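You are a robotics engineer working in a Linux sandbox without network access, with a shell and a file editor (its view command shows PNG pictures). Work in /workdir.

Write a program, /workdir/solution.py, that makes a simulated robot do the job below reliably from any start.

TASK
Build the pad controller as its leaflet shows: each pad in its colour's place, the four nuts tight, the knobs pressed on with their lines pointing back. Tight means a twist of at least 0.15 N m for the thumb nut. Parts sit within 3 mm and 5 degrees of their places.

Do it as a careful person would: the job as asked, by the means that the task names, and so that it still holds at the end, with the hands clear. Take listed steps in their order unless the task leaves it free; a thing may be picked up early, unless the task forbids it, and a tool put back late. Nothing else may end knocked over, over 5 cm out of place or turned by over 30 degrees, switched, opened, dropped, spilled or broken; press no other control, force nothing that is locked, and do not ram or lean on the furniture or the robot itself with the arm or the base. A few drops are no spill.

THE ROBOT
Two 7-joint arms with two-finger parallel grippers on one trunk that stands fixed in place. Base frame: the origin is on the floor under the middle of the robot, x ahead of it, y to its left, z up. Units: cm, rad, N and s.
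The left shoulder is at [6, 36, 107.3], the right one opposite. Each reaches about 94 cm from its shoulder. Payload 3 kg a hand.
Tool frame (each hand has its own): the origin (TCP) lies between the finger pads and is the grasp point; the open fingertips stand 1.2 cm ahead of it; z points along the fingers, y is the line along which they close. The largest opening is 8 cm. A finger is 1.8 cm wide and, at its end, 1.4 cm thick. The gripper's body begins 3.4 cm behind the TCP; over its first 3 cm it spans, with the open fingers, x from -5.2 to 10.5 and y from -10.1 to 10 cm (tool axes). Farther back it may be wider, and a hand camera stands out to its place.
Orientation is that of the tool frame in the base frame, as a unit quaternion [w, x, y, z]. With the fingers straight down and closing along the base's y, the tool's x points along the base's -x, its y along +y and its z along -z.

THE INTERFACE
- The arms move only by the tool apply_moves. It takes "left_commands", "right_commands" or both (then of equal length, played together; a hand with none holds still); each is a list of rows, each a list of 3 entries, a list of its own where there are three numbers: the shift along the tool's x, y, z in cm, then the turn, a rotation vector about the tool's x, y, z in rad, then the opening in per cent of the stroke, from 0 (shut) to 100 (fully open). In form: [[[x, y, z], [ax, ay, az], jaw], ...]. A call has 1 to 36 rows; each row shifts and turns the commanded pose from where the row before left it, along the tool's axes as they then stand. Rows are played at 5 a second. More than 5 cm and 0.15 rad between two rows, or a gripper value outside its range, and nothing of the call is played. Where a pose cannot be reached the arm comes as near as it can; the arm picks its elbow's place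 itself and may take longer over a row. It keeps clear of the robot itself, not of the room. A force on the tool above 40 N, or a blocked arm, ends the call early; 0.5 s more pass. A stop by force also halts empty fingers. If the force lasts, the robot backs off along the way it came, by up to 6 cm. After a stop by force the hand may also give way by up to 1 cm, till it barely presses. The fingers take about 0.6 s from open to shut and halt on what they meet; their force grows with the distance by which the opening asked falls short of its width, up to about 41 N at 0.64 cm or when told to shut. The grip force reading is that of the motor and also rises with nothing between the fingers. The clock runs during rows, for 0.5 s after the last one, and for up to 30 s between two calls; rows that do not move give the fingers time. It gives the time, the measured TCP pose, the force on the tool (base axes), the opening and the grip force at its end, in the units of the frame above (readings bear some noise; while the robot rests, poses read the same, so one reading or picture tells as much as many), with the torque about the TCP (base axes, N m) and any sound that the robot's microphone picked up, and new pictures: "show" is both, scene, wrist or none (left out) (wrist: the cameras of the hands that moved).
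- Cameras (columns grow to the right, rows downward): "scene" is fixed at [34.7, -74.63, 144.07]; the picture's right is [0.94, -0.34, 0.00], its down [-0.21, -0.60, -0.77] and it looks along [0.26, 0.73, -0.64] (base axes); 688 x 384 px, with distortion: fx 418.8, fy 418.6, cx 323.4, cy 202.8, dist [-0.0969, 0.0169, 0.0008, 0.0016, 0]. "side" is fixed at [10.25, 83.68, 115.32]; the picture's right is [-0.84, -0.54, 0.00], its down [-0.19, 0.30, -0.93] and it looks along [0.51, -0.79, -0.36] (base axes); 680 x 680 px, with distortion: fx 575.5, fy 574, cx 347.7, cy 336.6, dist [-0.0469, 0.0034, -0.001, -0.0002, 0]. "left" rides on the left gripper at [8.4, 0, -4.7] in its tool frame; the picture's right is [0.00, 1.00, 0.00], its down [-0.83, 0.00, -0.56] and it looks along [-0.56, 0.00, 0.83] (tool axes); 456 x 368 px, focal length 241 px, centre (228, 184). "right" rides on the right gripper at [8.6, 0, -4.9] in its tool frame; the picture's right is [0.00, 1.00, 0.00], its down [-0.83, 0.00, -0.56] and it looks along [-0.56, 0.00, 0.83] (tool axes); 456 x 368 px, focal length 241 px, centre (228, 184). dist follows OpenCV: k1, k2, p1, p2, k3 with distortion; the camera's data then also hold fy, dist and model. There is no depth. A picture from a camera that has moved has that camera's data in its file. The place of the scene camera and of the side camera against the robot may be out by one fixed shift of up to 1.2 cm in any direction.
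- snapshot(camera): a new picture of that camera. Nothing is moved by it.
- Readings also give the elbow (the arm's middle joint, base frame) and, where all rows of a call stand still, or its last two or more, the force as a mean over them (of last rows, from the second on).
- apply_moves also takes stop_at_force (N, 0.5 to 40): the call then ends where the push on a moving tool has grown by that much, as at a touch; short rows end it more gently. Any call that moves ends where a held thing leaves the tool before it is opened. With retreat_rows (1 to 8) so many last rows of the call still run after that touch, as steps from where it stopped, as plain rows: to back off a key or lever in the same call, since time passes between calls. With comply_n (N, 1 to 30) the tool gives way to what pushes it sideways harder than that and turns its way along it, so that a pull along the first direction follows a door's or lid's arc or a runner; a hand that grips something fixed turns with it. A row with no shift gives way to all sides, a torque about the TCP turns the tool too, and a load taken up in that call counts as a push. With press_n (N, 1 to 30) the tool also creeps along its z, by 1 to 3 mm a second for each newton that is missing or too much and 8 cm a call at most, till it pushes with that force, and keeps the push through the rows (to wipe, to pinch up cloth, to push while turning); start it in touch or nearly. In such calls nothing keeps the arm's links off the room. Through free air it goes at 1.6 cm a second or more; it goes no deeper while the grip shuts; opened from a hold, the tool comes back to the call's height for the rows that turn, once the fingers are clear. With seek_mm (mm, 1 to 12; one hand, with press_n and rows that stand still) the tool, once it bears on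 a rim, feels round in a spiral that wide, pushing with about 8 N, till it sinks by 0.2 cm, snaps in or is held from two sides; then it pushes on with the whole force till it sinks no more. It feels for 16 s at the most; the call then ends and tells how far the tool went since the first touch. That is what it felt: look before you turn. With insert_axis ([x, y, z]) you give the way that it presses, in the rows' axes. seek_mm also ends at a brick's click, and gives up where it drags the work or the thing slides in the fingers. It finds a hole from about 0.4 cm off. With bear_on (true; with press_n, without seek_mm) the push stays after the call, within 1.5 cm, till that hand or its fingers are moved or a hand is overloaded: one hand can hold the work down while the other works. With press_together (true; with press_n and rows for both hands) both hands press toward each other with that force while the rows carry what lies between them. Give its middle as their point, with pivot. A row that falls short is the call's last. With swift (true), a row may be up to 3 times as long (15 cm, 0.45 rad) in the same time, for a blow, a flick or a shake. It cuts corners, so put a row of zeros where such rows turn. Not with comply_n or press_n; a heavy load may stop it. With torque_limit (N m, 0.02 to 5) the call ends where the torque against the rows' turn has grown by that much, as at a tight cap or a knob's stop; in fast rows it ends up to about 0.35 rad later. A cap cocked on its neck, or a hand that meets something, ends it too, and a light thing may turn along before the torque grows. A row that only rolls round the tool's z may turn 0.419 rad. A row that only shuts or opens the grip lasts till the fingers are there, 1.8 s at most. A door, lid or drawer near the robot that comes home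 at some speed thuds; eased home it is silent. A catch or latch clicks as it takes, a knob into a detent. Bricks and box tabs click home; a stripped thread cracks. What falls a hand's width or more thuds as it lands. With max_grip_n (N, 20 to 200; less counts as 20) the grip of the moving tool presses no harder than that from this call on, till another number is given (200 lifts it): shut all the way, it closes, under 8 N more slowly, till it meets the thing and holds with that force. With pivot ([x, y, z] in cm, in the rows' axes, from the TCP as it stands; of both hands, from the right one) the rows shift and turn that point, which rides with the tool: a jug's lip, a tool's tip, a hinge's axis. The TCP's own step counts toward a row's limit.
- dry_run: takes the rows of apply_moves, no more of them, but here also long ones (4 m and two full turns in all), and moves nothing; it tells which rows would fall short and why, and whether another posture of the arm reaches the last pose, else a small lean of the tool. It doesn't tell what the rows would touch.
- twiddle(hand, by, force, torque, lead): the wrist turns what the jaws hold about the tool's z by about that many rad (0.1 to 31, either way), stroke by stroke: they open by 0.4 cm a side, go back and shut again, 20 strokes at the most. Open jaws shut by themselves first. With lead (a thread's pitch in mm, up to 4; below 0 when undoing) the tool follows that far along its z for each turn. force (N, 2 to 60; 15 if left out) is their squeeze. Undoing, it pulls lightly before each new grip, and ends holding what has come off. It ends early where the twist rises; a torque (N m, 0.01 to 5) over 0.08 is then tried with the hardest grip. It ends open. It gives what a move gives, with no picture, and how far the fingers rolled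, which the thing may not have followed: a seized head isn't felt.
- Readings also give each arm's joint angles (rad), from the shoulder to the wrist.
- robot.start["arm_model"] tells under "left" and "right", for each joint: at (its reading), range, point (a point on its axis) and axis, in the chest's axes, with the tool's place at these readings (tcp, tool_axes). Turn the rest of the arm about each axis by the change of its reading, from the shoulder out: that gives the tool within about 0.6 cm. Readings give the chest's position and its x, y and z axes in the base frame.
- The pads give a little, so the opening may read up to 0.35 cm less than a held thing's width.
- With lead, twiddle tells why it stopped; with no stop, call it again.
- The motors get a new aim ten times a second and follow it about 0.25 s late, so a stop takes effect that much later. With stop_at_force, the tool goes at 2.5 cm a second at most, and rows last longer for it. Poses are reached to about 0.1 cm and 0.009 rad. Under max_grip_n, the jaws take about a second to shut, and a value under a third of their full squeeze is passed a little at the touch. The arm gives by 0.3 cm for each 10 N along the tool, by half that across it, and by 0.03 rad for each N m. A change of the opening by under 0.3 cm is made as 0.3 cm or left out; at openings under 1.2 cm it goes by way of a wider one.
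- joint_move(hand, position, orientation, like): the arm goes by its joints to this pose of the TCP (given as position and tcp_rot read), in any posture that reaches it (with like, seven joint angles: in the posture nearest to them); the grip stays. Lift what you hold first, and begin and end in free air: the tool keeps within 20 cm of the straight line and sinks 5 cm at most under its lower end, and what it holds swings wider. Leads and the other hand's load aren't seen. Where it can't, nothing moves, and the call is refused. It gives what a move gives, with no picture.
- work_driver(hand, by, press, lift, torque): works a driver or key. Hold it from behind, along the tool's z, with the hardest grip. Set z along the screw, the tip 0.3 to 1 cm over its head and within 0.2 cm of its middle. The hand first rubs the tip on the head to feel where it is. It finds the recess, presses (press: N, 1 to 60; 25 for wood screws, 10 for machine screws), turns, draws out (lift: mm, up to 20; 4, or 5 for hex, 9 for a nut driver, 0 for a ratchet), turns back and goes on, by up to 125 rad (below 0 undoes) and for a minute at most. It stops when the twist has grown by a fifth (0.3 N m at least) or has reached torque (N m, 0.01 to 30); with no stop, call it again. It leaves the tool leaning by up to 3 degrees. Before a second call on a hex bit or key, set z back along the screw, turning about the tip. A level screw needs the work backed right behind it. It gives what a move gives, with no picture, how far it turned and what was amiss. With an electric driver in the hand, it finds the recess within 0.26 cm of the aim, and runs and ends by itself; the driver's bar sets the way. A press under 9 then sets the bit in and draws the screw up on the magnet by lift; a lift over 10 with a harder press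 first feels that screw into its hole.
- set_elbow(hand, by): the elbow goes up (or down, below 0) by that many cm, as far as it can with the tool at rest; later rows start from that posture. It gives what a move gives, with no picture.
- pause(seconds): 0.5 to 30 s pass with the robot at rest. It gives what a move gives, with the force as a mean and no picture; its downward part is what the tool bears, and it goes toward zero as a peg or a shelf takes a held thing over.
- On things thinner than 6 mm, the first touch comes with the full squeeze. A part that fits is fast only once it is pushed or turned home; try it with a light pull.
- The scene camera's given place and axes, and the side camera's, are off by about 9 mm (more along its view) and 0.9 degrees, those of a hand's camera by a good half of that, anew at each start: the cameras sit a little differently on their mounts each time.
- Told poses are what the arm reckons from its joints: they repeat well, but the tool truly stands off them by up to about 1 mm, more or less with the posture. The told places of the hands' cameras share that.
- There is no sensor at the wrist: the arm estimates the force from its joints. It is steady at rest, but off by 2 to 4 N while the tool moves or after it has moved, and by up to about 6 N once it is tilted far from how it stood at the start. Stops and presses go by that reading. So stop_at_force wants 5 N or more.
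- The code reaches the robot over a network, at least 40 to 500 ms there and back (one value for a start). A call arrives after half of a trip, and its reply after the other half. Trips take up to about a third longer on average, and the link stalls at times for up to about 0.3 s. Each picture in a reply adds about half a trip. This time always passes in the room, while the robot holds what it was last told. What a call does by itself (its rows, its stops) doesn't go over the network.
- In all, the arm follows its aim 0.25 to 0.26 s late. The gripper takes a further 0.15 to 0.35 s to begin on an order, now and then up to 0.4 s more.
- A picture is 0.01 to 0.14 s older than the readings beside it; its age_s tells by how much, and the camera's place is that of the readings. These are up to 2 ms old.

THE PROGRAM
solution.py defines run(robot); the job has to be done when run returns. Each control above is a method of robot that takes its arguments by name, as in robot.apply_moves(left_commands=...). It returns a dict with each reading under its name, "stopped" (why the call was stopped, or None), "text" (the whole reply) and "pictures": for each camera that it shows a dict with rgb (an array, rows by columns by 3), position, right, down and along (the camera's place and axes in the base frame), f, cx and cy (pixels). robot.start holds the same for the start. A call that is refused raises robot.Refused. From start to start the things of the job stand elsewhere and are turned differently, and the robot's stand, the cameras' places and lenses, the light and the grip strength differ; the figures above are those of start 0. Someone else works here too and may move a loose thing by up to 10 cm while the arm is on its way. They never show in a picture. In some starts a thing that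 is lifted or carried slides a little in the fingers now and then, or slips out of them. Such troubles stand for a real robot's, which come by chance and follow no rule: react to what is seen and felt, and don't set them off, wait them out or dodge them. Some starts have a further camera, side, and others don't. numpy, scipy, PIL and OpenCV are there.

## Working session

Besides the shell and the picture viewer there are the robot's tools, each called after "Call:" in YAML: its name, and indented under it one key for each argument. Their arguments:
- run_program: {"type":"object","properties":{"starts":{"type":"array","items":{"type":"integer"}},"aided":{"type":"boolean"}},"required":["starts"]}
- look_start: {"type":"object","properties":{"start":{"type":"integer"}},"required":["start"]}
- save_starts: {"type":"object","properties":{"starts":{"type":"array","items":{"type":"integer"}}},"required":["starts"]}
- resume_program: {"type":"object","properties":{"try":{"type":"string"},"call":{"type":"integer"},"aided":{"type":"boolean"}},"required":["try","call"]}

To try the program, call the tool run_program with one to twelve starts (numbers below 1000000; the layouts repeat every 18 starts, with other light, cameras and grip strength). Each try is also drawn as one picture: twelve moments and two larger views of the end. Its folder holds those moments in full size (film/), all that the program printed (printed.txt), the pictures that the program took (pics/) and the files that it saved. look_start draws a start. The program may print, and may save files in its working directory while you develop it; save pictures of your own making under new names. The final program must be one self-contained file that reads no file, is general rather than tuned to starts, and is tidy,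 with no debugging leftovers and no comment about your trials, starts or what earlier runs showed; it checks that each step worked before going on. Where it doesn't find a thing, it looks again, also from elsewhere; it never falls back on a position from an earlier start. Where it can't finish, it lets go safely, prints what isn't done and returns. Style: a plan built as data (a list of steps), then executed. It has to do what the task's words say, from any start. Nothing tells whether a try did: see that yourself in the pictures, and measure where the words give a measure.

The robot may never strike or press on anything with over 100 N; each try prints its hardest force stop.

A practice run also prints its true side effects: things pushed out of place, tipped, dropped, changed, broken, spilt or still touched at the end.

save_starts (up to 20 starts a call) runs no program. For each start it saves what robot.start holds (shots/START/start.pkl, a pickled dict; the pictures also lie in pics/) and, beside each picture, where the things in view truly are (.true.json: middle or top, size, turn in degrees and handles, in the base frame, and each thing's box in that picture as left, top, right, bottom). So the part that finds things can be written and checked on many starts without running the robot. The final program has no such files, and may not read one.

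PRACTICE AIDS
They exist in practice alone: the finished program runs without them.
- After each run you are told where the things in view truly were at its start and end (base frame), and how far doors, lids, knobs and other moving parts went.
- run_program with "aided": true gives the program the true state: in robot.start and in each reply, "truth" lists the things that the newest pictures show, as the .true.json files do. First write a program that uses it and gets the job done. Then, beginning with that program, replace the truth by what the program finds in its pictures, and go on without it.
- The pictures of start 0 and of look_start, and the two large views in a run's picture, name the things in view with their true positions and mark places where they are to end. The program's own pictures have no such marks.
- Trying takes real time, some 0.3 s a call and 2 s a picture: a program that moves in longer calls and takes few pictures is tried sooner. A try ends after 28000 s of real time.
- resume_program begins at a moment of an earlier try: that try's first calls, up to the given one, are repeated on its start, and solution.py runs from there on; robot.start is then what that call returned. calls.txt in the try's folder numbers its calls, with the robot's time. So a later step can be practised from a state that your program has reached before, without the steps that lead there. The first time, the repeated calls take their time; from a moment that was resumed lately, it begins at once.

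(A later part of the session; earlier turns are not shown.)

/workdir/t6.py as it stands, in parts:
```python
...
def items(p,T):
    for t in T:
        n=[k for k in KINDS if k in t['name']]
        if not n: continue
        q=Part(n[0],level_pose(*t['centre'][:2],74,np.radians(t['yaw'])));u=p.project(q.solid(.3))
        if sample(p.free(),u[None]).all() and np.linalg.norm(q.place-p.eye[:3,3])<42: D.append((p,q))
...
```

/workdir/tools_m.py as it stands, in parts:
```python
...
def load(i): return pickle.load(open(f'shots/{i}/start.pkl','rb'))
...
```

```bash
cd /workdir && cat exlib.py; cat dev.py; cat ex16.py; cat ed.py
```

```text
# ---- debugging
import pickle,sys,traceback,time
np.set_printoptions(suppress=True,precision=3,linewidth=200)
LOG=open('log.txt','w');CALL=[0];PICS={};STATE={}
def log(*a): print(f'{CALL[0]:4d}',*a,file=LOG,flush=True)
def ps(T): return f'[{T[0,3]:.3f} {T[1,3]:.3f} {T[2,3]:.3f} y{yaw_of(T):.3f} t{T[0,2]:.3f} {T[1,2]:.3f}]'
class Spy:
    def __init__(s,r): s.r=r;s.start=r.start;s.Refused=r.Refused
    def __getattr__(s,n):
        def f(**k):
            CALL[0]+=1;r=getattr(s.r,n)(**k);STATE['reply']=r
            if r.get('truth'): STATE['truth']=r['truth']
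            if r.get('stopped') or r.get('sound'): log('  STOP',n,r.get('stopped'),r.get('sound'))
            if n=='twiddle': log('  twiddle',r['text'][r['text'].find('fingers rolled'):].replace('\n','; ')[:200],r[k['hand']+'_position'],r[k['hand']+'_joint angles'][6],r[k['hand']+'_torque'])
            return r
        return f
_picture=Hand.picture
def picture(h):
    p=_picture(h);tag=sys._getframe(1).f_code.co_name+'<'+sys._getframe(2).f_code.co_name
    PICS[CALL[0]]=dict(hand=h.name,tool=p.tool,opening=p.opening,error=h.lens.error.copy(),gains=h.lens.gains.copy(),tag=tag,load=h.load and tuple(h.load),truth=h.reply.get('truth'))
    p.call=CALL[0];log('  pic',h.name,tag,ps(p.tool));return p
Hand.picture=picture
_fit=fit
def fit(shape,pose,pictures,*a,**k):
    f=_fit(shape,pose,pictures,*a,**k);fr=sys._getframe(1)
    while fr.f_code.co_name.startswith('<') or fr.f_code.co_name=='fit_part': fr=fr.f_back
    if fr.f_code.co_name not in('sightings','pick','examine','fit_any_way','check_in_hand'): log('  fit',fr.f_code.co_name,'' if callable(shape) else len(shape),ps(f.pose),'d',(f.pose-pose)[:3,3],f'{wrap(yaw_of(f.pose)-yaw_of(pose)):.3f} share {f.share:.2f} {f.count}')
    return f
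_play=Hand.play
def play(h,*a,**k):
    try: return _play(h,*a,**k)
    finally:
        n=sys._getframe(1).f_code.co_name
        if n!='picture':
            if n=='go': n=sys._getframe(2).f_code.co_name
            m=-h.miss(a[-1]);log('    mv',h.name[0],n,h.pose[:3,3].round(2),'e',m[:3].round(2),m[3:].round(3),'F',h.force,'w',h.width,'g',h.reply[h.name+'_gripper_force'])
Hand.play=play
def trace(cls,name):
    f=getattr(cls,name)
    def g(self,*a,**k):
        sh=lambda x: x.name if isinstance(x,Hand) else f'{x.name}{ps(x.pose)}?{x.doubts}' if isinstance(x,Part) else ps(x) if getattr(x,'shape',0)==(4,4) else x
        log('>',name,*map(sh,a));return f(self,*a,**k)
    setattr(cls,name,g)
for n in 'examine pick set_aside measure drag pick_sheet bring_over retrieve locate_sheet put_back fit_on'.split(): trace(Builder,n)
for n in ('wiggle',): trace(Hand,n)
_fpart=fit_part
def fit_part(part,*a,**k):
    f=_fpart(part,*a,**k);n=sys._getframe(1).f_code.co_name
    if n in('pick','sits','examine'): log('  part',n,part.name,ps(f.pose),'d',(f.pose-part.pose)[:3,3],f'{wrap(yaw_of(f.pose)-yaw_of(part.pose)):.3f} share {f.share:.2f} {f.count}',tr(part.name,f.pose))
    return f
def tr(name,pose):
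    T=[t for t in STATE.get('truth',[]) if name in t['name'] and 'centre' in t]
    t=min(T,key=lambda t:apart(t['centre'],pose[:3,3]),default=None)
    return '' if t is None else f"true {np.array(t['centre']).round(2)} {t.get('yaw')} tilt {t.get('tilt')} {t.get('foot_top_z')}"
_faw=fit_any_way
def fit_any_way(part,pictures,g):
    f=_faw(part,pictures,g);log('  anyway',part.name,ps(f.pose),f'tilt {tilt_of(f.pose):.2f} share {f.share:.2f} {f.count}',tr(part.name,f.pose));return f
_off=Builder.inspect
def inspect(b,hand,spot):
    r=_off(b,hand,spot);part=b.scene.mounted[spot];log('  inspect',part.name,f'{r:.3f}',ps(part.pose),f"askew {np.degrees(wrap(yaw_of(part.pose)-yaw_of(b.scene.poses['plate']))):.1f}",tr(part.name,part.pose));return r
Builder.inspect=inspect
_cih=Builder.check_in_hand
def check_in_hand(b,hand,picture):
    o=hand.load;_cih(b,hand,picture);n=hand.load
    log('  inhand',n.name,'unseen' if n is o else '',n.pose[:3,3],'d',(n.pose-o.pose)[:3,3],turn_vector(n.pose[:3,:3]@o.pose[:3,:3].T))
Builder.check_in_hand=check_in_hand
_rec=Builder.recover
def recover(b):
    log('== recover');STATE.setdefault('snap',{})[CALL[0]]=('recover',snapshot(b))
    try: _rec(b)
    except Trouble as t: log('!! in recover',t);raise
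class Restored(Trouble): pass
Builder.recover=recover
def step(title,f):
    def g(b,*a):
        if RESTORE: restore(b,RESTORE.pop());raise Restored()
        log('==',title,STATE.get('reply',{}).get('time_s'));STATE.setdefault('snap',{})[CALL[0]]=('',snapshot(b))
        try: return f(b,*a)
        except Trouble as t: log('!!',t);raise
    return g
def snapshot(b):
    s=b.scene;pk=np.packbits;P=lambda p:(p.name,p.pose,p.doubts)
    return dict(poses=dict(s.poses),laid=list(s.laid),mounted={k:P(p) for k,p in s.mounted.items()},loose=[P(p) for p in s.loose],front=s.front,bare=pk(s.bare),low=pk(s.low),safe=None if b.safe is None else pk(b.safe),kept=pk(b.kept_clear),
      order=b.order,done=set(b.done),trestles=dict(b.trestles),fallen=[P(p) for p in b.fallen],stray=set(b.stray),hands=[(h.lens.error,h.lens.gains,h.rise,h.jaw,h.aim,h.load and tuple(h.load)) for h in b.hands])
def restore(b,d):
    s=b.scene;un=lambda a:np.unpackbits(a)[:s.bare.size].reshape(s.bare.shape)>0
    s.poses,s.laid,s.front=d['poses'],d['laid'],d['front'];s.mounted={k:Part(*v) for k,v in d['mounted'].items()};s.loose=[Part(*v) for v in d['loose']];s.bare=un(d['bare']);s.low=un(d['low']) if 'low' in d else d['ceiling']<=7
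    b.safe,b.kept_clear,b.order,b.done,b.trestles,b.stray=un(d['safe']),un(d['kept']),d['order'],d['done'],d['trestles'],d['stray'];b.fallen=[Part(*v) for v in d['fallen']]
    for h,(e,g,rise,jaw,aim,load) in zip(b.hands,d['hands']):
        h.lens.error,h.lens.gains,h.rise,h.jaw,h.aim,h.load=e,g,rise,jaw,aim,load and Load(*load);h.read(h.reply)
RESTORE=[]
PLAN[:]=[Step(t,step(t,f),a) for t,f,a in PLAN]
_run=run
def run(robot):
    t0=time.time()
    try: _run(Spy(robot))
    except SystemExit: pass
    except Exception: log(traceback.format_exc());print(traceback.format_exc()[-600:])
    finally:
        print('calls',CALL[0],'pics',len(PICS),'sim',STATE['reply']['time_s'],'real',round(time.time()-t0),'cpu',round(time.process_time()))
        pickle.dump(dict(pics=PICS,snap=STATE.get('snap')),open('debug.pk','wb'))
import glob,pickle,json,sys,os
for _f in sorted(glob.glob('/workdir/src/[a-y]_*.py')): exec(compile(open(_f).read(),_f,'exec'))
from tools_m import montage,pk
np.set_printoptions(suppress=True,precision=3,linewidth=200)
def lens_axes(data): return Rotation.from_matrix(np.stack([data['right'],data['down'],data['along']],axis=1)).as_matrix()
def mkpic(d,lens,opening=8,mount=(8.55,0,-4.8)):
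    C=lens_axes(d);R=C@LENS_AXES.T
    return Picture(d,lens,d['position']-R@np.array(mount),opening)
def srgb(p,g=1): return (np.clip(p.light*g,0,1)**(1/2.2)*255).astype(np.uint8)
def overlay(p,items,k=2,g=1,held=(),gamma=np.asarray):
    I=cv2.resize(srgb(p,g),None,fx=k,fy=k,interpolation=cv2.INTER_CUBIC)
    fr=p.free(held)
    cs,_=cv2.findContours(cv2.resize(fr,None,fx=k,fy=k,interpolation=cv2.INTER_NEAREST),cv2.RETR_LIST,cv2.CHAIN_APPROX_NONE);cv2.drawContours(I,cs,-1,(0,255,0),1)
    for shape,pose in items:
        if callable(shape): shape=shape(pose,p)
        f=search_edges(shape,pose,p,gamma(cv2.GaussianBlur(p.light,(0,0),.5)),fr,1.5);uv=edge_pixels(shape,pose,p,p.eye)[0]
        for u,q,s,gd in zip(uv,f.pixels,f.seen,f.good):
            if s: cv2.circle(I,tuple((u*k-.5).round().astype(int).tolist()),1,(255,0,255) if gd and np.linalg.norm(u-q)<.9 else (0,255,255),-1)
    return I
def crop(p,items,P,r=40,k=5,g=1,gamma=np.asarray,held=()):
    I=overlay(p,items,k,g,held,gamma);u=(p.project(np.array(P))*k).astype(int);I=cv2.copyMakeBorder(I,r*k,r*k,r*k,r*k,0)
    u=np.clip(u,0,np.array(p.raw.shape[1::-1])*k)
    return I[u[1]:u[1]+2*r*k,u[0]:u[0]+2*r*k]
def ps(T): return f'[{T[0,3]:.3f} {T[1,3]:.3f} {T[2,3]:.3f} yaw {yaw_of(T):.4f} tilt {T[0,2]:.4f} {T[1,2]:.4f}]'
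def dims(make,x0,pose,pics,freedoms=LEVEL,spans=(3,2,2,1.5,1.5),gamma=np.asarray):
    from scipy.optimize import least_squares
    names=list(x0);x=np.array([x0[n] for n in names],float);n=len(names)
    poses=pose if isinstance(pose,list) else [pose]
    for span in spans:
        sh=make(**dict(zip(names,x)))
        F=[[search_edges(sh,T,p,gamma(cv2.GaussianBlur(p.light,(0,0),.5)),p.free(),span) for p in pics] for T in poses]
        def st(v):
            out=[]
            for i,T in enumerate(poses):
                c=np.zeros(6);c[list(freedoms)]=v[n+i*len(freedoms):n+(i+1)*len(freedoms)];out.append(nudged(T,c))
            return out
        def res(v):
            s=make(**dict(zip(names,v[:n])))
            return np.concatenate([((edge_pixels(s,T,p,p.eye)[0]-f.pixels)*f.normals).sum(1)[f.good] for T,ff in zip(st(v),F) for p,f in zip(pics,ff)]+[(v[:n]-x)*.3,v[n:]*.3])
        s=least_squares(res,np.r_[x,np.zeros(len(freedoms)*len(poses))],loss='cauchy',f_scale=.3,max_nfev=20)
        x=s.x[:n];poses=st(s.x)
    print(len(s.fun),np.median(abs(s.fun)).round(3),{a:round(float(b),3) for a,b in zip(names,x)})
    for T in poses[:4]: print('   ',ps(T))
    return make(**dict(zip(names,x))),poses
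def lp(run,tag,lens=None):
    d=pickle.load(open(glob.glob(f'/workdir/runs/{run:03d}_*/{tag}.pk')[0],'rb'))
    T=d['told'];lens=lens or Lens(d['error'].copy(),np.ones(3))
    return Picture(dict(f=d['f'],cx=d['mid'][0],cy=d['mid'][1],position=T[:3,3],right=T[:3,0],down=T[:3,1],along=T[:3,2],rgb=d['raw']),lens,d['tool'][:3,3],d['opening'])
def sh(run,tags,cols=3,scale=1.4,g=1.5,path='/workdir/tmp/m1.png'):
    montage([srgb(lp(run,t),g)[::-1,::-1] for t in tags.split()],cols,path,scale)
def lq(path,lens=None):
    d=pickle.load(open(path,'rb'));T=d['told'];lens=lens or Lens(d['error'].copy(),np.ones(3))
    return Picture(dict(f=d['f'],cx=d['mid'][0],cy=d['mid'][1],position=T[:3,3],right=T[:3,0],down=T[:3,1],along=T[:3,2],rgb=d['raw']),lens,d['tool'][:3,3],d['opening'])
def data(s):
    d=glob.glob(f'/workdir/runs/0[12][90]_start{s}')[0];P={}
    for h in 'lr':
        lens=Lens(np.zeros(6),np.ones(3))
        for k in 'sc':
            for i in range(4): P[f'{h}{k}{i}']=lq(f'{d}/{h}{k}{i}.pk',lens)
    return P,pickle.load(open(f'{d}/truth.pk','rb'))
def ortho(p,z,x=(30,105),y=(-72,60),s=6):
    X,Y=np.meshgrid(np.arange(x[1],x[0],-1/s),np.arange(y[1],y[0],-1/s),indexing='ij')
    W=np.stack([X,Y,0*X+z],-1);uv=p.project(W);d=W-p.eye[:3,3]
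    return sample(p.light,uv),sample(p.free(),uv)*(-d[...,2]/np.linalg.norm(d,axis=-1))
def mosaic(pics,z=74,**k):
    O=[ortho(p,z,**k) for p in pics];I=np.stack([o[0] for o in O]);b=np.argmax([o[1] for o in O],0)
    return (np.clip(np.take_along_axis(I,b[None,...,None],0)[0]*1.5,0,1)**(1/2.2)*255).astype(np.uint8)
COL=np.array([(255,0,0),(255,255,0),(0,0,255),(160,0,255),(0,160,0),(255,160,0),(110,80,50),(0,160,160),(255,90,0),(255,255,255),(0,0,0)],np.uint8)
def cal(s):
    P,T=data(s);o=pickle.load(open('/workdir/tmp/res.pk','rb'))[s]
    for h in 'lr': P[h+'s0'].lens.error,P[h+'s0'].lens.gains=o[h]
    return P,T,o
from PIL import Image
class Run:
    def __init__(s,name):
        s.dir=sorted(glob.glob(f'/workdir/runs/{name}*'),key=len)[0];d=pickle.load(open(s.dir+'/debug.pk','rb'));s.pics,s.snap=d['pics'],d['snap']
    def pic(s,call):
        m=s.pics[call];fs=sorted(glob.glob(s.dir+'/pics/*_left.png')+glob.glob(s.dir+'/pics/*_right.png'),key=lambda f:int(os.path.basename(f).split('_')[0]))
        f=fs[len(fs)-len(s.pics)+sorted(s.pics).index(call)][:-4]
        d=json.load(open(f+'.json'));d['rgb']=np.array(Image.open(f+'.png').convert('RGB'))
        p=Picture(d,Lens(m['error'].copy(),m['gains'].copy()),m['tool'][:3,3],m['opening']);p.meta=m;p.call=call
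        assert abs(p.tool-m['tool']).max()<2e-3,(p.tool,m['tool'])
        return p
    def scene(s,call):
        k=max(c for c in s.snap if c<=call);d=s.snap[k][1];sc=Scene();un=lambda a:np.unpackbits(a)[:sc.bare.size].reshape(sc.bare.shape)>0
        sc.poses=dict(d['poses']);sc.laid=list(d['laid']);sc.mounted={k:Part(*v) for k,v in d['mounted'].items()};sc.loose=[Part(*v) for v in d['loose']];sc.front=d['front'];sc.bare=un(d['bare']);sc.low=un(d['low']) if 'low' in d else d['ceiling']<=7
        return sc
    def show(s,calls,cols=3,scale=1.2,g=1.5,path='/workdir/tmp/m1.png'):
        montage([srgb(s.pic(c),g)[::-1,::-1] for c in calls],cols,path,scale)

def pcrop(p,part,r=28,k=5,g=1.5): return crop(p,[(partial(part_shape,part.name),part.pose)],part.place,r,k,g,LOOKS[part.name].tone)
def layout(b):
    t=[t for t in b.hands[0].robot.start['truth'] if 'plate' in t['name']][0]['centre']
    return {(58.9,-39.1):2,(64.1,-26.6):3,(55.9,-27.9):13,(64.0,-30.0):1,(67.0,-17.6):0,(66.6,-24.1):10,(67.5,-22.0):12}.get(tuple(t[:2]))
def knob_test(b,shaft):
    b.press_knob(shaft)
    hand=min(b.hands,key=lambda h:h.pose[2,3]);k=b.scene.mounted[shaft];i=SHAFTS.index(shaft)
    if i==0: return
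    g=tool_pose([*k.pose[:2,3],76.83+0.5+TIP],yaw_of(k.pose)+np.pi/2);hand.jaw=3
    b.travel(hand,moved(g,[0,0,3]));hand.settle(g);hand.set_jaw(0,max_grip_n=200)
    for n in range(4):
        hand.play(nudged(hand.aim,[0,0,0,0,0,0.08]) if i==1 else moved(hand.aim,[0,0,0.2]),rest=3,show='wrist')
        log('KT',i,n,hand.reply[hand.name+'_torque'],hand.force,hand.miss(hand.aim).round(3),tr('knob',k.pose))
    hand.release(3)
    b.inspect(hand,shaft)
PLAN[:]=[Step(t,step(t,knob_test) if 'knob' in t else f,a) for t,f,a in PLAN if 'seat pad' not in t and t[-5:] not in('nut 2','nut 3')]
def sub(f,a,b,n=1):
    s=open(f).read();assert s.count(a)>=1,(f,a);open(f,'w').write(s.replace(a,b) if n==0 else s.replace(a,b,n))
def cut(f,a,b,new):
    s=open(f).read();i=s.index(a);j=len(s) if b is None else s.index(b,i+1);open(f,'w').write(s[:i]+new+s[j:])
A,B,C,D,E,F,G=['/workdir/src/'+x for x in 'a_head.py b_picture.py c_hand.py d_sight.py e_scene.py f_moves.py g_job.py'.split()]
```

```bash
cd /workdir && awk '$1>=285 && $1<=310' runs/030_start3/log.txt | cut -c1-220; grep -n "^2[89][0-9]\|^30[0-9]" runs/030_start3/calls.txt | cut -c1-200 | tail -25
```

```text
 285     mv r pick [ 55.98 -47.02  77.86] e [ 0.01  0.03 -0.03] [ 0.003 -0.001  0.001] F [ 1.2  1.8 -2.6] w 3.6 g 0.1
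 286     mv r pick [ 56.17 -47.86  75.77] e [ 0.03 -0.01 -0.08] [ 0.003 -0.001  0.001] F [ 1.7  1.7 -1. ] w 3.6 g 0.0
 287     mv r set_jaw [ 56.17 -47.85  75.77] e [ 0.03  0.   -0.08] [-0.005  0.003  0.002] F [ 1.2  0.7 -1.2] w 1.87 g 43.7
 288     mv r pick [ 56.2  -47.84  76.77] e [ 0.06  0.01 -0.08] [-0.004  0.002  0.002] F [ 2.4  1.  -1.8] w 1.87 g 44.0
 288 > set_aside right right
 289     mv r travel [ 54.09 -41.01  77.36] e [ 0.06  0.05 -0.01] [ 0.001 -0.004 -0.   ] F [1.2 1.4 0.1] w 1.87 g 44.4
 290     mv r lower [ 54.04 -41.05  77.06] e [-0.   -0.    0.05] [-0.008  0.002 -0.002] F [0.5 0.8 0.1] w 1.87 g 44.5
 291     mv r lower [ 54.   -41.02  76.69] e [-0.04  0.03  0.03] [-0.008  0.002 -0.002] F [ 1.9  1.4 -0.8] w 1.87 g 43.4
 292     mv r lower [ 54.02 -41.04  76.3 ] e [-0.03  0.03 -0.01] [-0.008  0.002 -0.002] F [0.6 0.5 0.5] w 1.87 g 43.6
 293     mv r lower [ 54.05 -40.99  76.06] e [-0.    0.09  0.1 ] [-0.015  0.007 -0.001] F [-0.1  1.3  1.3] w 1.87 g 44.0
 294     mv r lower [ 54.09 -40.9   76.01] e [0.05 0.2  0.34] [-0.015  0.007 -0.001] F [0.6 1.4 1. ] w 1.87 g 44.1
 295     mv r set_jaw [ 54.1  -40.9   76.02] e [0.06 0.2  0.35] [-0.015  0.007 -0.001] F [0.5 1.3 1.3] w 2.84 g 0.1
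 296     mv r release [ 53.77 -41.01  76.79] e [0.01 0.17 0.38] [-0.015  0.007 -0.001] F [2.2 2.8 1.3] w 2.84 g 0.1
 297     mv r release [ 52.59 -41.27  79.79] e [-0.01  0.22  0.41] [-0.015  0.007 -0.001] F [0.8 1.7 1.5] w 2.84 g 0.1
 297 > examine right nut[54.250 -41.000 74.000 y2.510 t0.000 0.000]?0
 298     mv r travel [ 53.17 -41.09  89.87] e [-5.33 -1.23  0.02] [ 0.213 -0.851  0.001] F [1.2 1.8 0. ] w 7.99 g 0.0
 298 !! the right hand didn't get where it was sent
 298 == recover
 298 > measure right
 299     mv r travel [ 53.05 -41.05  90.51] e [ -5.88 -40.48  -0.79] [-0.115 -0.434  0.932] F [ 1.1  2.9 -1.4] w 7.99 g 0.0
 299 !! in recover the right hand didn't get where it was sent
 299 == recover
 299 > measure right
 300     mv r travel [ 53.   -41.12  91.12] e [ -5.53 -39.8   -0.18] [-0.028 -0.45   0.543] F [ 1.9  1.3 -0.6] w 7.99 g 0.1
 300 !! in recover the right hand didn't get where it was sent
 300 == recover
 300 > measure right
 301     mv r travel [ 53.02 -40.67  91.24] e [ -6.56 -40.64  -0.06] [-0.213 -0.429  1.304] F [0.7 1.3 0.1] w 7.99 g 0.1
 301 !! in recover the right hand didn't get where it was sent
 301 == recover
 301 > measure right
 302     mv r travel [ 53.02 -39.66  91.1 ] e [ -5.43 -37.49  -0.2 ] [ 0.057 -0.442  0.147] F [1.3 1.8 0.5] w 7.99 g 0.2
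 302 !! in recover the right hand didn't get where it was sent
 302 == recover
 302 > measure right
 303     mv r travel [ 53.01 -39.26  91.2 ] e [ -5.92 -38.69  -0.1 ] [-0.117 -0.451  0.91 ] F [1.  1.6 1.1] w 7.99 g 0.1
 303 !! in recover the right hand didn't get where it was sent
 303 == recover
 303 > measure right
 304     mv r travel [ 53.04 -38.26  91.08] e [ -5.66 -35.28  -0.22] [ 0.143 -0.423 -0.239] F [ 1.9  1.7 -1. ] w 7.99 g 0.1
 304 !! in recover the right hand didn't get where it was sent
 304 == recover
 304 > measure right
 305     mv r travel [ 53.02 -37.88  91.2 ] e [ -5.51 -36.56  -0.1 ] [-0.035 -0.455  0.535] F [ 2.5  2.2 -0.6] w 7.99 g 0.1
 305 !! in recover the right hand didn't get where it was sent
 306     mv r travel [ 52.96 -37.97  91.6 ] e [ 17.96  15.03 -13.4 ] [ 0.018 -0.308  0.24 ] F [1.4 2.5 0.4] w 7.99 g 0.0
 307     mv r travel [ 52.84 -37.94  92.13] e [ 17.84  15.06 -12.87] [ 0.014 -0.316  0.25 ] F [ 1.2  2.4 -0.3] w 7.99 g 0.0
 308     mv r travel [ 52.83 -37.97  92.51] e [ 17.83  15.03 -12.49] [ 0.016 -0.326  0.248] F [0.2 2.9 0.5] w 7.99 g 0.0
284:284 595.7 s apply_moves
285:285 596.7 s apply_moves
286:286 598.5 s apply_moves
287:287 599.7 s apply_moves
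288:288 600.9 s apply_moves
289:289 605.7 s apply_moves
290:290 606.9 s apply_moves
291:291 608.8 s apply_moves
292:292 610.0 s apply_moves
293:293 611.4 s apply_moves
294:294 612.9 s apply_moves
295:295 614.1 s apply_moves
296:296 615.3 s apply_moves
297:297 616.7 s apply_moves
298:298 618.5 s apply_moves
299:299 619.3 s apply_moves
300:300 620.3 s apply_moves
301:301 621.3 s apply_moves
302:302 622.4 s apply_moves
303:303 623.4 s apply_moves
304:304 624.4 s apply_moves
305:305 625.4 s apply_moves
306:306 626.2 s apply_moves
307:307 627.1 s apply_moves
308:308 627.9 s apply_moves
```

```bash
cd /workdir && awk '$1>=368 && $1<=385' runs/030_start1/log.txt | cut -c1-220; echo; awk '$1>=275 && $1<=292' runs/030_start0/log.txt | cut -c1-220
```

```text
 368   pic right inspect<inspect [61.610 -17.910 82.749 y2.599 t-0.000 -0.001]
 368   fit inspect  [61.627 -17.928 76.698 y-1.563 t0.000 0.000] d [ 0.027 -0.015 -0.002] -0.001 share 0.89 109
 368   fit inspect  [61.627 -17.928 76.697 y-1.559 t0.000 0.000] d [ 0.027 -0.015 -0.503] 0.003 share 0.89 109
 368   inspect nut -0.002 [61.627 -17.928 76.698 y-1.563 t0.000 0.000] askew -0.1 true [ 61.6 -17.9  77.5] -134.0 tilt 0 [76.7, 78.2]
 368 == press on knob 1 819.1
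 368 > examine left knob[59.924 31.714 74.000 y-0.726 t0.000 0.000]?0
 369     mv r travel [ 34.85 -52.89 105.05] e [-0.15  0.11  0.05] [-0.     0.002 -0.004] F [-0.2  0.2  2.2] w 3.99 g 0.0
 370     mv l travel [64.05 33.28 90.  ] e [ 0.06 -0.12  0.  ] [ 0.001 -0.001 -0.001] F [-0.6 -0.2 -1.5] w 8.0 g 0.0
 371   pic left look<examine [64.050 33.270 90.034 y0.392 t-0.521 -0.215]
 371   part examine knob [59.912 31.696 74.000 y-0.797 t0.000 0.000] d [-0.    -0.003  0.   ] 0.012 share 0.84 49 true [53.4 33.  74.9] -138.0 tilt 0 [74.0, 75.8]
 371 > pick left knob[59.912 31.700 74.000 y-0.809 t0.000 0.000]?0 0.5
 372     mv l travel [59.94 31.7  79.29] e [0.03 0.   0.09] [-0.003  0.001 -0.002] F [-0.2  0.8 -0.3] w 3.59 g 0.0
 373   pic left pick<g [59.940 31.700 79.304 y0.760 t-0.001 -0.002]
 373   part pick knob [59.984 31.726 74.000 y-0.729 t0.000 0.000] d [0.072 0.027 0.   ] 0.080 share 0.95 54 true [53.4 33.  74.9] -138.0 tilt 0 [74.0, 75.8]
 374     mv l pick [59.96 31.73 77.87] e [-0.02  0.   -0.03] [ 0.002 -0.004 -0.002] F [-0.3 -0.1 -0.2] w 3.59 g 0.1
 375     mv l pick [60.  31.7 75.7] e [ 0.02 -0.03  0.  ] [ 0.001 -0.002 -0.002] F [-0.4 -0.6  0.9] w 3.59 g 0.0
 376     mv l set_jaw [60.   31.71 75.7 ] e [ 0.02 -0.02  0.  ] [ 0.001 -0.002 -0.002] F [-0.4 -0.5  0.9] w 1.87 g 26.9
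 377     mv l pick [60.02 31.73 76.65] e [ 0.04  0.   -0.05] [ 0.001 -0.002 -0.002] F [ 0.4  0.1 -0.5] w 1.87 g 26.7
 377 > bring_over left (-5.2, 4.9) 2.8 [0]
 378     mv l travel [70.43  1.32 81.26] e [-0.93  2.85  0.06] [-0.002  0.004  0.069] F [-0.8 -0.7  0.3] w 1.85 g 27.1
 378 !! the left hand didn't get where it was sent
 378 == recover
 378 > set_aside left left
 379     mv l travel [52.97 16.44 77.21] e [-0.03 -0.06 -0.09] [-0.002 -0.002 -0.   ] F [ 0.1 -0.2 -0.7] w 1.85 g 26.9
 380     mv l lower [52.99 16.44 76.93] e [-0.01 -0.05  0.03] [-0.001 -0.001 -0.   ] F [-0.6 -0.1 -0.4] w 1.85 g 27.0
 381     mv l lower [52.99 16.45 76.54] e [-0.01 -0.06 -0.01] [-0.001 -0.001 -0.   ] F [-0.3 -0.5  0.4] w 1.85 g 26.8
 382     mv l lower [53.04 16.5  76.21] e [ 0.04 -0.03  0.01] [-0.001 -0.001 -0.   ] F [ 0.1 -0.2 -0.1] w 1.85 g 27.1
 383     mv l lower [53.03 16.49 75.84] e [ 0.04 -0.04 -0.01] [-0.001 -0.001 -0.   ] F [-0.8  0.2 -0.3] w 1.85 g 27.5
 384     mv l lower [53.04 16.5  75.82] e [ 0.06 -0.04  0.22] [ 0.001 -0.001  0.   ] F [-1.1  1.1  4.1] w 1.85 g 27.0
 385     mv l set_jaw [53.04 16.49 75.82] e [ 0.06 -0.05  0.22] [-0.001 -0.001 -0.   ] F [-0.7  0.3 -0.2] w 2.85 g 0.0

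 275     mv l set_jaw [ 50.07 -20.51  75.59] e [-0.03 -0.01 -0.01] [-0.    -0.    -0.001] F [-2.3 -1.3 -0.6] w 1.87 g 41.2
 276     mv l pick [ 50.05 -20.52  76.6 ] e [-0.05 -0.02  0.  ] [-0.    -0.    -0.003] F [-1.3 -0.7 -1.1] w 1.87 g 41.3
 276 > bring_over left (-11.1, 5.0) 2.6 [0.    0.262 0.524 0.785 1.047 1.309 1.571 1.833 2.094 2.356 2.618 2.88  3.142 3.403 3.665 3.927 4.189 4.451 4.712 4.974 5.236 5.498 5.76  6.021]
 277   STOP apply_moves stopped in row 5 (left hand): the held thing left the tool; the commanded pose is now the measured one None
 277     mv l travel [ 53.01 -15.42  80.95] e [-19.82 -34.58   0.06] [-0.001 -0.004 -0.678] F [-1.6 -1.1  0.1] w 0.0 g 28.0
 277 !! the nut has slipped out of the fingers
 277 == recover
 277 > retrieve right nut [ 53.031 -15.4    80.11 ]
 278     mv l travel [ 35.07  52.98 105.08] e [ 0.07 -0.02  0.08] [-0.002 -0.    -0.002] F [-1.6 -1.  -1.3] w 0.0 g 28.0
 279     mv r travel [ 57.44 -15.38  93.09] e [ 0.01  0.02 -0.01] [-0.003 -0.001 -0.   ] F [-0.3  1.8 -1. ] w 7.97 g 0.1
 280   pic right look<retrieve [57.440 -15.380 93.119 y-0.001 t-0.563 -0.001]
 280 > examine right nut[89.842 -18.799 74.000 y0.767 t0.000 0.000]?2
 282     mv r travel [ 85.74 -20.46  89.84] e [-0.04  0.01 -0.01] [0.002 0.002 0.002] F [-0.9 -3.4  3. ] w 7.97 g 0.2
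 283   pic right look<examine [85.740 -20.460 89.859 y-2.750 t0.521 0.217]
 283 > examine right nut[87.030 21.441 74.000 y0.916 t0.000 0.000]?3
 284     mv r travel [80.82 14.8  89.83] e [-3.1  -3.54 -0.02] [-0.007  0.002 -0.038] F [-1.3 -3.9  1. ] w 7.97 g 0.1
 284 !! in recover the right hand didn't get where it was sent
 284 == recover
 284 > measure left
 286     mv r travel [ 80.66  14.79 103.09] e [45.66 67.79 -1.91] [ 0.716  0.279 -2.326] F [ 0.  -2.1  2.1] w 7.97 g 0.1
 286 !! in recover the right hand didn't get where it was sent
 286 == recover
 286 > measure left
 287     mv r travel [ 35.13 -53.11 105.  ] e [ 0.13 -0.11 -0.  ] [-0.004 -0.004  0.008] F [ 0.7 -0.8  0.1] w 7.97 g 0.0
 288     mv l travel [66.42  9.45 91.22] e [ 0.13  0.05 -0.09] [ 0.001  0.003 -0.   ] F [-1.9  0.6  0.2] w 7.97 g 0.1
 289   pic left look<measure [66.420 9.440 91.161 y-0.688 t-0.117 0.094]
 290     mv l travel [65.85  8.07 91.25] e [ 0.05  0.08 -0.06] [ 0.001 -0.002  0.005] F [-1.2 -0.7 -0.4] w 7.97 g 0.1
 291   pic left look<measure [65.840 8.070 91.231 y0.018 t-0.147 -0.000]
 292     mv l travel [66.3   6.56 91.31] e [-0.03 -0.04  0.  ] [ 0.001 -0.002 -0.001] F [-2.5  1.4 -0.7] w 7.97 g 0.0
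```

```bash
cd /workdir && ls runs/030_start3 runs/030_start3/film | head -50; cat runs/030_start3/printed.txt | cut -c1-300 | head -30; cat runs/030_start1/printed.txt | cut -c1-300; grep -h STOP runs/030_start*/log.txt | cut -c1-250 | sort | uniq -c | sort -rn | head -30; cat kin.py
```

```text
runs/030_start3:
calls.txt
debug.pk
film
film.png
log.txt
pics
printed.txt
solution.py

runs/030_start3/film:
00_0s.png
01_22s.png
02_57s.png
03_93s.png
04_116s.png
05_152s.png
06_203s.png
07_255s.png
08_315s.png
09_390s.png
10_509s.png
11_628s.png
bring the base within reach: the yellow isn't as it was seen
tighten nut 4: the right hand didn't get where it was sent
tighten nut 4: the right hand didn't get where it was sent
tighten nut 4: the right hand didn't get where it was sent
tighten nut 4: the right hand didn't get where it was sent
tighten nut 4: the right hand didn't get where it was sent
tighten nut 4: the right hand didn't get where it was sent
tighten nut 4: the right hand didn't get where it was sent
tighten nut 4: the right hand didn't get where it was sent
Not done: tighten nut 4; press on knob 1; press on knob 2; press on knob 3
calls 308 pics 58 sim 627.9 real 500 cpu 19
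press on knob 1: the left hand didn't get where it was sent
The controller is built.
calls 568 pics 87 sim 1188.2 real 1013 cpu 24
      1  695   STOP apply_moves stopped in row 4 (left hand): the force on the tool changed by as much as was asked; the commanded pose now lies on the row's line, as far along as the tool got None
      1  673   STOP apply_moves stopped in row 4 (left hand): the force on the tool changed by as much as was asked; the commanded pose now lies on the row's line, as far along as the tool got None
      1  651   STOP apply_moves stopped in row 4 (left hand): the force on the tool changed by as much as was asked; the commanded pose now lies on the row's line, as far along as the tool got None
      1  629   STOP apply_moves stopped in row 4 (left hand): the force on the tool changed by as much as was asked; the commanded pose now lies on the row's line, as far along as the tool got None
      1  607   STOP apply_moves stopped in row 4 (left hand): the force on the tool changed by as much as was asked; the commanded pose now lies on the row's line, as far along as the tool got None
      1  578   STOP apply_moves stopped in row 24 (left hand): the held thing left the tool; the commanded pose is now the measured one None
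      1  476   STOP twiddle the twist at the wrist rose to the torque asked for None
      1  390   STOP twiddle the twist at the wrist rose to the torque asked for None
      1  369   STOP twiddle the twist at the wrist rose to the torque asked for None
      1  356   STOP twiddle the twist at the wrist rose to the torque asked for None
      1  284   STOP twiddle the twist at the wrist rose to the torque asked for None
      1  277   STOP apply_moves stopped in row 5 (left hand): the held thing left the tool; the commanded pose is now the measured one None
      1  274   STOP twiddle the twist at the wrist rose to the torque asked for None
      1  267   STOP twiddle the twist at the wrist rose to the torque asked for None
      1  162   STOP apply_moves stopped in row 2 (left hand): the force on the tool passed its limit at 68 N (the readings are from after the stop); the commanded pose is now the measured one None
from tools_m import *
from base import *
from scipy.optimize import least_squares
def fk(m,q):
    R=np.eye(3);t=np.zeros(3)
    for a,p,q0,qi in zip(m['axis'],m['point'],m['at'],q):
        a=np.array(a);Ri=Rot.from_rotvec(a/np.linalg.norm(a)*(qi-q0)).as_matrix();p=np.array(p)
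        t=t+R@(p-Ri@p);R=R@Ri
    return R@m['tcp']+t+[0,0,107.29],R@np.array(m['tool_axes']).T
def ik(m,p,R,q0=None):
    lo,hi=np.array(m['range']).T
    def f(q):
        a,b=fk(m,q);return np.r_[a-p,30*Rot.from_matrix(b@R.T).as_rotvec()]
    s=least_squares(f,np.array(m['at']) if q0 is None else q0,bounds=(lo,hi));return s.x,np.linalg.norm(s.fun)
if __name__=='__main__':
    m=load(0)['arm_model']['left']
    for z in (75.5,78,82,90,100):
      for pitch in (0,0.15,0.3,0.5,0.7):
        for x in np.arange(76,102,0.5):
            q,e=ik(m,np.array([x,36,z]),down(0,pitch))
            if e>0.02: break
            ql=q
        print(z,pitch,'reach',x-6.5,ql.round(2))
```

```bash
cd /workdir && awk '$1>=140 && $1<=170' runs/030_start1/log.txt | cut -c1-220; python - <<'E'
from tools_m import *
from base import *
m=load(0)['arm_model']
for h in m:
    print(h)
    for k,v in m[h].items(): print(' ',k,v)
E
```

```text
 140     mv l lower [66.96 18.36 77.27] e [ 0.03 -0.02  0.14] [-0.001 -0.001 -0.002] F [-1.6 -0.8  4.6] w 2.31 g 0.2
 141     mv l ease_off [66.96 18.36 77.27] e [ 0.03 -0.02 -0.  ] [-0.001 -0.001 -0.002] F [-1.2 -1.   3.3] w 2.31 g 1.1
 142     mv l set_jaw [66.96 18.37 77.28] e [ 0.03 -0.01  0.01] [-0.002  0.     0.003] F [-1.2 -1.   4. ] w 0.98 g 27.1
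 143     mv l pick_sheet [67.   18.39 78.26] e [ 0.07  0.01 -0.01] [-0.002  0.     0.003] F [-0.8  0.1 -2. ] w 0.98 g 27.1
 144     mv l travel [66.47 -6.96 80.25] e [-0.06  0.   -0.09] [0.002 0.    0.002] F [ 1.5  0.1 -1.9] w 0.98 g 27.0
 145   pic left check_sheet_in_hand<lay_sheet [66.470 -6.950 80.284 y-3.137 t-0.001 0.002]
 145   fit check_sheet_in_hand 352 [66.442 -6.937 79.146 y-1.565 t-0.003 -0.003] d [-0.027  0.011 -0.007] 0.001 share 0.96 66
 145   fit check_sheet_in_hand 352 [66.442 -6.937 79.146 y-1.565 t-0.003 -0.003] d [-0.026  0.011  0.393] 0.001 share 0.96 66
 146     mv l settle [66.63 -6.95 79.54] e [0.07 0.02 0.05] [ 0.003 -0.004 -0.001] F [ 0.  -1.1 -1.7] w 0.98 g 27.2
 147     mv l settle [66.57 -6.99 79.39] e [ 0.01 -0.02 -0.1 ] [-0.005  0.004 -0.001] F [-0.4 -0.9 -1.5] w 0.98 g 26.6
 148     mv l settle [66.58 -6.96 79.53] e [0.02 0.01 0.04] [-0.005  0.004 -0.001] F [-0.1 -0.6 -1.9] w 0.98 g 26.7
 149     mv l settle [66.5  -6.92 79.51] e [-0.06  0.05  0.02] [ 0.003 -0.004 -0.001] F [ 0.3 -0.4 -1.8] w 0.98 g 27.1
 150     mv l settle [66.57 -7.   79.48] e [ 0.01 -0.03 -0.01] [ 0.003 -0.002 -0.001] F [-0.3 -0.3 -2.8] w 0.98 g 26.8
 151     mv l lower [66.59 -7.02 79.2 ] e [ 0.03 -0.04 -0.04] [ 0.001 -0.003 -0.001] F [-0.8  0.1 -2.6] w 0.98 g 27.0
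 152     mv l lower [66.53 -6.94 78.96] e [-0.02  0.02 -0.03] [ 0.001 -0.003 -0.001] F [-0.5  0.5 -3.2] w 0.98 g 26.6
 153     mv l lower [66.53 -6.95 78.7 ] e [-0.04  0.02 -0.04] [ 0.001 -0.003 -0.001] F [-0.4  0.3 -2.3] w 0.98 g 27.2
 154     mv l lower [66.55 -6.93 78.46] e [-0.03  0.05 -0.03] [ 0.001 -0.003 -0.001] F [-0.3  0.4 -2.3] w 0.98 g 27.5
 155     mv l lower [66.6  -7.   78.21] e [ 0.02 -0.01 -0.03] [ 0.001 -0.003 -0.001] F [-0.6  0.1 -2.1] w 0.98 g 27.2
 156     mv l lower [66.61 -6.98 77.94] e [ 0.04 -0.   -0.05] [ 0.001 -0.003 -0.001] F [-1.3 -0.5 -1.5] w 0.98 g 26.7
 157     mv l lower [66.58 -6.99 77.75] e [ 0.03 -0.02  0.01] [ 0.001 -0.003 -0.001] F [-1.8 -0.1 -0.6] w 0.98 g 27.1
 158     mv l lower [66.58 -6.99 77.75] e [ 0.04 -0.02  0.26] [ 0.001 -0.001 -0.001] F [-3.3  1.1  3.5] w 0.98 g 27.5
 158 > wiggle [66.562 -6.970 76.898 y-3.136 t-0.004 -0.001] 0.08 0.005
 159     mv l wiggle [66.53 -6.99 77.5 ] e [-0.03 -0.02 -0.03] [0.001 0.004 0.003] F [-0.1  0.2 -1.9] w 0.98 g 27.3
 160     mv l lower [66.54 -6.99 77.28] e [-0.03 -0.03 -0.  ] [0.001 0.004 0.003] F [ 0.1  0.  -1.9] w 0.98 g 26.7
 161     mv l lower [66.54 -6.98 77.01] e [-0.04 -0.03 -0.02] [-0.001  0.004  0.003] F [ 0.   0.  -1.5] w 0.98 g 27.3
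 162   STOP apply_moves stopped in row 2 (left hand): the force on the tool passed its limit at 68 N (the readings are from after the stop); the commanded pose is now the measured one None
 162     mv l lower [66.65 -6.8  76.9 ] e [0.06 0.15 0.06] [0.001 0.004 0.003] F [ 0.2  3.3 -0.2] w 0.99 g 26.7
 163     mv l set_jaw [66.64 -6.8  76.9 ] e [-0.01 -0.   -0.  ] [-0. -0. -0.] F [-0.6  0.3  0.4] w 1.58 g 0.0
 164     mv l release [66.56 -6.92 77.71] e [-0.1  -0.12  0.01] [-0. -0. -0.] F [-0.5  0.4 -0.5] w 1.58 g 0.1
 165     mv l release [66.57 -6.95 80.94] e [-0.11 -0.15  0.04] [-0. -0. -0.] F [ 0.  -0.7 -1.4] w 1.58 g 0.0
 166   pic left lay_sheet<g [66.570 -6.950 80.934 y-3.132 t-0.008 -0.001]
 167     mv l travel [65.38 -7.95 87.65] e [-0.03 -0.03  0.05] [ 0.    -0.004  0.001] F [ 0.5 -0.5 -1.3] w 8.0 g 0.1
 168   pic left look<lay_sheet [65.390 -7.940 87.644 y0.706 t-0.073 -0.067]
 168   fit lay_sheet 352 [66.497 -6.815 75.769 y-1.561 t0.001 0.001] d [-0.034  0.145  0.009] 0.003 share 0.90 318
 168 == lay the face plate over the pads 342.2
 168 > measure right
 169     mv l travel [ 35.19  53.12 104.92] e [ 0.19  0.12 -0.08] [-0.002  0.004 -0.   ] F [-0.2 -0.8 -0.3] w 8.0 g 0.1
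 170     mv r travel [64.85 -5.41 90.35] e [ 0.03  0.02 -0.02] [-0.003 -0.     0.002] F [ 2.4 -1.4  0.8] w 7.97 g 0.0
left
  at [0.01972, -0.33947, -0.01379, 2.49669, -0.00576, 0.98524, 0.0089]
  range [[-2.86234, 2.86234], [-1.72788, 1.72788], [-2.86234, 2.86234], [0.10472, 3.03687], [-2.86234, 2.86234], [-0.57596, 3.12414], [-3.64774, 2.07694]]
  point [[6.0, 36.0, 0.0], [6.0, 36.0, 0.0], [-4.52, 36.21, 29.8], [3.26, 36.17, 32.54], [39.81, 35.86, 18.16], [39.81, 35.86, 18.16], [48.6, 35.77, 7.46]]
  axis [[0.0, 0.0, -1.0], [0.0197, 0.9998, 0.0], [0.3329, -0.0066, -0.9429], [0.0067, 1.0, -0.0046], [-0.8329, 0.0081, 0.5534], [0.0099, 1.0, 0.0002], [0.0009, -0.0002, 1.0]]
  slides [False, False, False, False, False, False, False]
  tcp [48.59, 35.77, -2.54]
  tool_axes [[-1.0, 0.001, 0.0009], [0.001, 1.0, 0.0002], [-0.0009, 0.0002, -1.0]]
right
  at [0.61837, -0.23318, 0.1021, 2.37592, 0.02775, 0.99815, 0.70127]
  range [[-2.86234, 2.86234], [-1.72788, 1.72788], [-2.86234, 2.86234], [0.10472, 3.03687], [-2.86234, 2.86234], [-0.57596, 3.12414], [-3.64774, 2.07694]]
  point [[6.0, -36.0, 0.0], [6.0, -36.0, 0.0], [0.05, -40.23, 30.74], [6.07, -34.92, 32.64], [33.96, -11.01, 18.76], [33.96, -11.01, 18.76], [40.68, -5.32, 8.06]]
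  axis [[0.0, 0.0, 1.0], [-0.5797, 0.8149, 0.0], [-0.1883, -0.134, 0.9729], [-0.6574, 0.7531, -0.0235], [0.6414, 0.543, -0.542], [-0.6462, 0.7632, -0.0003], [0.0001, -0.0003, -1.0]]
  slides [False, False, False, False, False, False, False]
  tcp [40.68, -5.33, -1.94]
  tool_axes [[-1.0, -0.0013, -0.0001], [-0.0013, 1.0, -0.0003], [0.0001, -0.0003, -1.0]]
```

```bash
cd /workdir && grep -H "passed its limit\|blocked" runs/*/log.txt | cut -c1-220; for r in runs/027_* runs/030_* runs/028_*; do echo $r; grep -n -A0 "fit lay_sheet" $r/log.txt | cut -c1-200; done; awk '$1>=100 && $1<=140' runs/030_start1/log.txt | grep -v " mv " | cut -c1-220
```

```text
runs/030_start1/log.txt: 162   STOP apply_moves stopped in row 2 (left hand): the force on the tool passed its limit at 68 N (the readings are from after the stop); the commanded pose is now the measured one None
runs/027_start0
298: 225   fit lay_sheet 352 [67.920 7.881 75.761 y-1.575 t-0.001 -0.001] d [-0.001 -0.006  0.001] -0.003 share 0.96 348
--
657: 490   fit lay_sheet 324 [67.971 7.994 76.679 y-1.571 t0.000 0.001] d [ 0.037  0.064 -0.021] -0.005 share 0.90 118
runs/027_start1
197: 160   fit lay_sheet 352 [66.587 -7.033 75.772 y-1.563 t-0.000 -0.001] d [ 0.051 -0.072  0.012] 0.000 share 0.90 327
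--
556: 419   fit lay_sheet 324 [66.637 -7.120 76.649 y-1.566 t-0.000 0.001] d [-0.004 -0.014 -0.051] -0.001 share 0.93 125
runs/027_start11
221: 178   fit lay_sheet 352 [68.000 -7.038 75.800 y-1.565 t-0.004 -0.001] d [0.04 0.05 0.04] -0.000 share 0.88 306
--
536: 408   fit lay_sheet 324 [67.918 -6.902 76.688 y-1.567 t-0.002 -0.000] d [-0.031  0.032 -0.012] -0.002 share 0.92 130
runs/027_start12
198: 161   fit lay_sheet 352 [69.023 3.010 75.729 y-1.567 t-0.000 -0.001] d [-0.011 -0.012 -0.031] 0.002 share 0.95 350
runs/027_start15
276: 216   fit lay_sheet 352 [65.149 -11.963 75.756 y-1.571 t-0.004 -0.000] d [ 0.042 -0.    -0.004] 0.001 share 0.92 316
--
584: 441   fit lay_sheet 324 [65.228 -11.875 76.670 y-1.574 t-0.003 -0.004] d [ 0.029  0.01  -0.03 ] 0.001 share 0.89 126
runs/027_start17
245: 196   fit lay_sheet 352 [68.546 -7.078 75.748 y-1.557 t-0.002 0.001] d [ 0.038  0.022 -0.012] -0.000 share 0.92 330
--
572: 440   fit lay_sheet 324 [68.557 -7.099 76.679 y-1.565 t-0.000 -0.001] d [ 0.011  0.04  -0.021] -0.005 share 0.91 132
runs/027_start2
219: 177   fit lay_sheet 352 [59.066 -12.105 75.793 y-1.580 t-0.002 -0.003] d [ 0.053 -0.025  0.033] -0.000 share 0.87 309
--
530: 405   fit lay_sheet 324 [59.168 -11.980 76.681 y-1.575 t0.000 -0.003] d [ 0.004  0.012 -0.019] 0.001 share 0.93 125
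runs/027_start5
222: 180   fit lay_sheet 352 [67.956 8.024 75.735 y-1.565 t-0.004 -0.002] d [-0.042  0.044 -0.025] 0.000 share 0.94 342
--
538: 413   fit lay_sheet 324 [67.963 8.164 76.690 y-1.565 t-0.003 0.001] d [ 0.     0.102 -0.01 ] 0.004 share 0.86 110
runs/030_start0
247: 197   fit lay_sheet 352 [67.978 8.006 75.784 y-1.564 t-0.001 0.001] d [-0.011  0.068  0.024] -0.002 share 0.97 352
--
294: 233   fit lay_sheet 404 [67.977 8.021 76.692 y-1.558 t-0.000 0.001] d [-0.042 -0.005 -0.008] 0.003 share 0.96 382
runs/030_start1
207: 168   fit lay_sheet 352 [66.497 -6.815 75.769 y-1.561 t0.001 0.001] d [-0.034  0.145  0.009] 0.003 share 0.90 318
--
254: 204   fit lay_sheet 404 [66.535 -6.801 76.656 y-1.564 t0.001 0.001] d [-0.046  0.042 -0.044] -0.001 share 0.97 391
runs/030_start13
204: 167   fit lay_sheet 352 [58.523 -2.067 75.743 y-1.568 t-0.001 0.002] d [-0.035  0.008 -0.017] -0.002 share 0.95 320
--
254: 206   fit lay_sheet 404 [58.555 -2.026 76.646 y-1.570 t-0.001 0.000] d [-0.008 -0.023 -0.054] 0.002 share 0.95 369
runs/030_start3
199: 159   fit lay_sheet 352 [60.593 -1.923 75.762 y-1.551 t-0.000 -0.002] d [-0.008 -0.019  0.002] -0.003 share 0.94 335
--
245: 194   fit lay_sheet 404 [60.642 -1.935 76.682 y-1.555 t0.000 -0.001] d [ 0.01   0.005 -0.018] 0.002 share 0.95 389
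runs/028_start13
200: 163   fit lay_sheet 352 [58.540 -2.080 75.761 y-1.565 t-0.001 0.003] d [-0.015 -0.009  0.001] -0.003 share 0.95 317
--
246: 198   fit lay_sheet 324 [58.576 -2.007 76.670 y-1.561 t-0.001 0.000] d [ 0.026  0.    -0.03 ] 0.003 share 0.93 282
runs/028_start2
225: 181   fit lay_sheet 352 [59.019 -12.004 75.770 y-1.587 t-0.003 -0.003] d [-0.006  0.033  0.01 ] -0.001 share 0.86 301
--
269: 214   fit lay_sheet 324 [59.176 -11.972 76.668 y-1.581 t-0.001 -0.002] d [ 0.023  0.035 -0.032] -0.000 share 0.95 297
runs/028_start3
196: 157   fit lay_sheet 352 [60.549 -1.936 75.780 y-1.560 t-0.001 -0.002] d [ 0.01  -0.053  0.02 ] 0.002 share 0.96 341
--
241: 191   fit lay_sheet 324 [60.537 -1.975 76.671 y-1.562 t0.002 -0.003] d [ 0.002 -0.027 -0.029] -0.001 share 0.95 293
 115 > measure left
 118   pic left look<measure [64.880 -5.560 90.164 y-0.692 t-0.119 0.098]
 120   pic left look<measure [64.410 -6.960 90.194 y0.004 t-0.149 -0.001]
 122   pic left look<measure [64.850 -8.400 90.194 y0.699 t-0.112 -0.097]
 122   fit measure 112 [66.390 -6.971 75.600 y-1.568 t0.000 0.000] d [-0.138 -0.013  0.   ] 0.000 share 0.69 116
 122   fit measure 48 [66.505 -6.976 75.600 y-1.564 t0.000 0.000] d [ 0.115 -0.005  0.   ] 0.004 share 0.81 116
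 122 == lay the board on the base 265.2
 122 > measure left
 124   pic left look<measure [64.850 -5.540 90.194 y-0.693 t-0.120 0.090]
 126   pic left look<measure [64.340 -6.960 90.184 y0.010 t-0.153 -0.001]
 128   pic left look<measure [64.860 -8.400 90.134 y0.708 t-0.115 -0.094]
 128   fit measure 112 [66.419 -6.949 75.600 y-1.567 t0.000 0.000] d [-0.086  0.027  0.   ] -0.003 share 0.66 111
 128   fit measure 48 [66.530 -6.960 75.600 y-1.564 t0.000 0.000] d [ 0.111 -0.011  0.   ] 0.003 share 0.85 122
 128 > locate_sheet left board
 130   pic left look<locate_sheet [67.580 18.800 94.764 y0.710 t-0.292 -0.256]
 130   fit locate_sheet 352 [66.931 18.404 76.160 y0.069 t0.000 0.000] d [-0.012  0.028  0.   ] -0.000 share 0.97 191
 130 > pick_sheet left board
 132   pic left pick_sheet<g [66.950 18.380 80.904 y-1.506 t-0.003 0.001]
 132   fit pick_sheet 352 [66.923 18.366 76.153 y0.069 t0.000 0.000] d [-0.008 -0.039 -0.007] 0.000 share 0.91 121
```

```bash
cd /workdir && cat > solution.py <<'E'
import numpy as np
def run(robot):
    s=robot.start
    print(s['text'][:1800])
    print(s['stopped'])
    h='right'
    r=robot.dry_run(right_commands=[[[0,0,-3],[0,0,0],100],[[0,3,0],[0,0,0],100],[[3,0,0],[0,0,0],100]])
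    print(r['text'][:900])
    try:
        r=robot.joint_move(hand=h,position=[35,-53,105],orientation=[0,0,1,0],like=s['arm_model'][h]['at'] if 'arm_model' in s else [0,-0.34,0,2.5,0,1,0])
        print(r['text'][:1200])
    except robot.Refused as e: print('refused',e)
E
```

```text
(no output)
```

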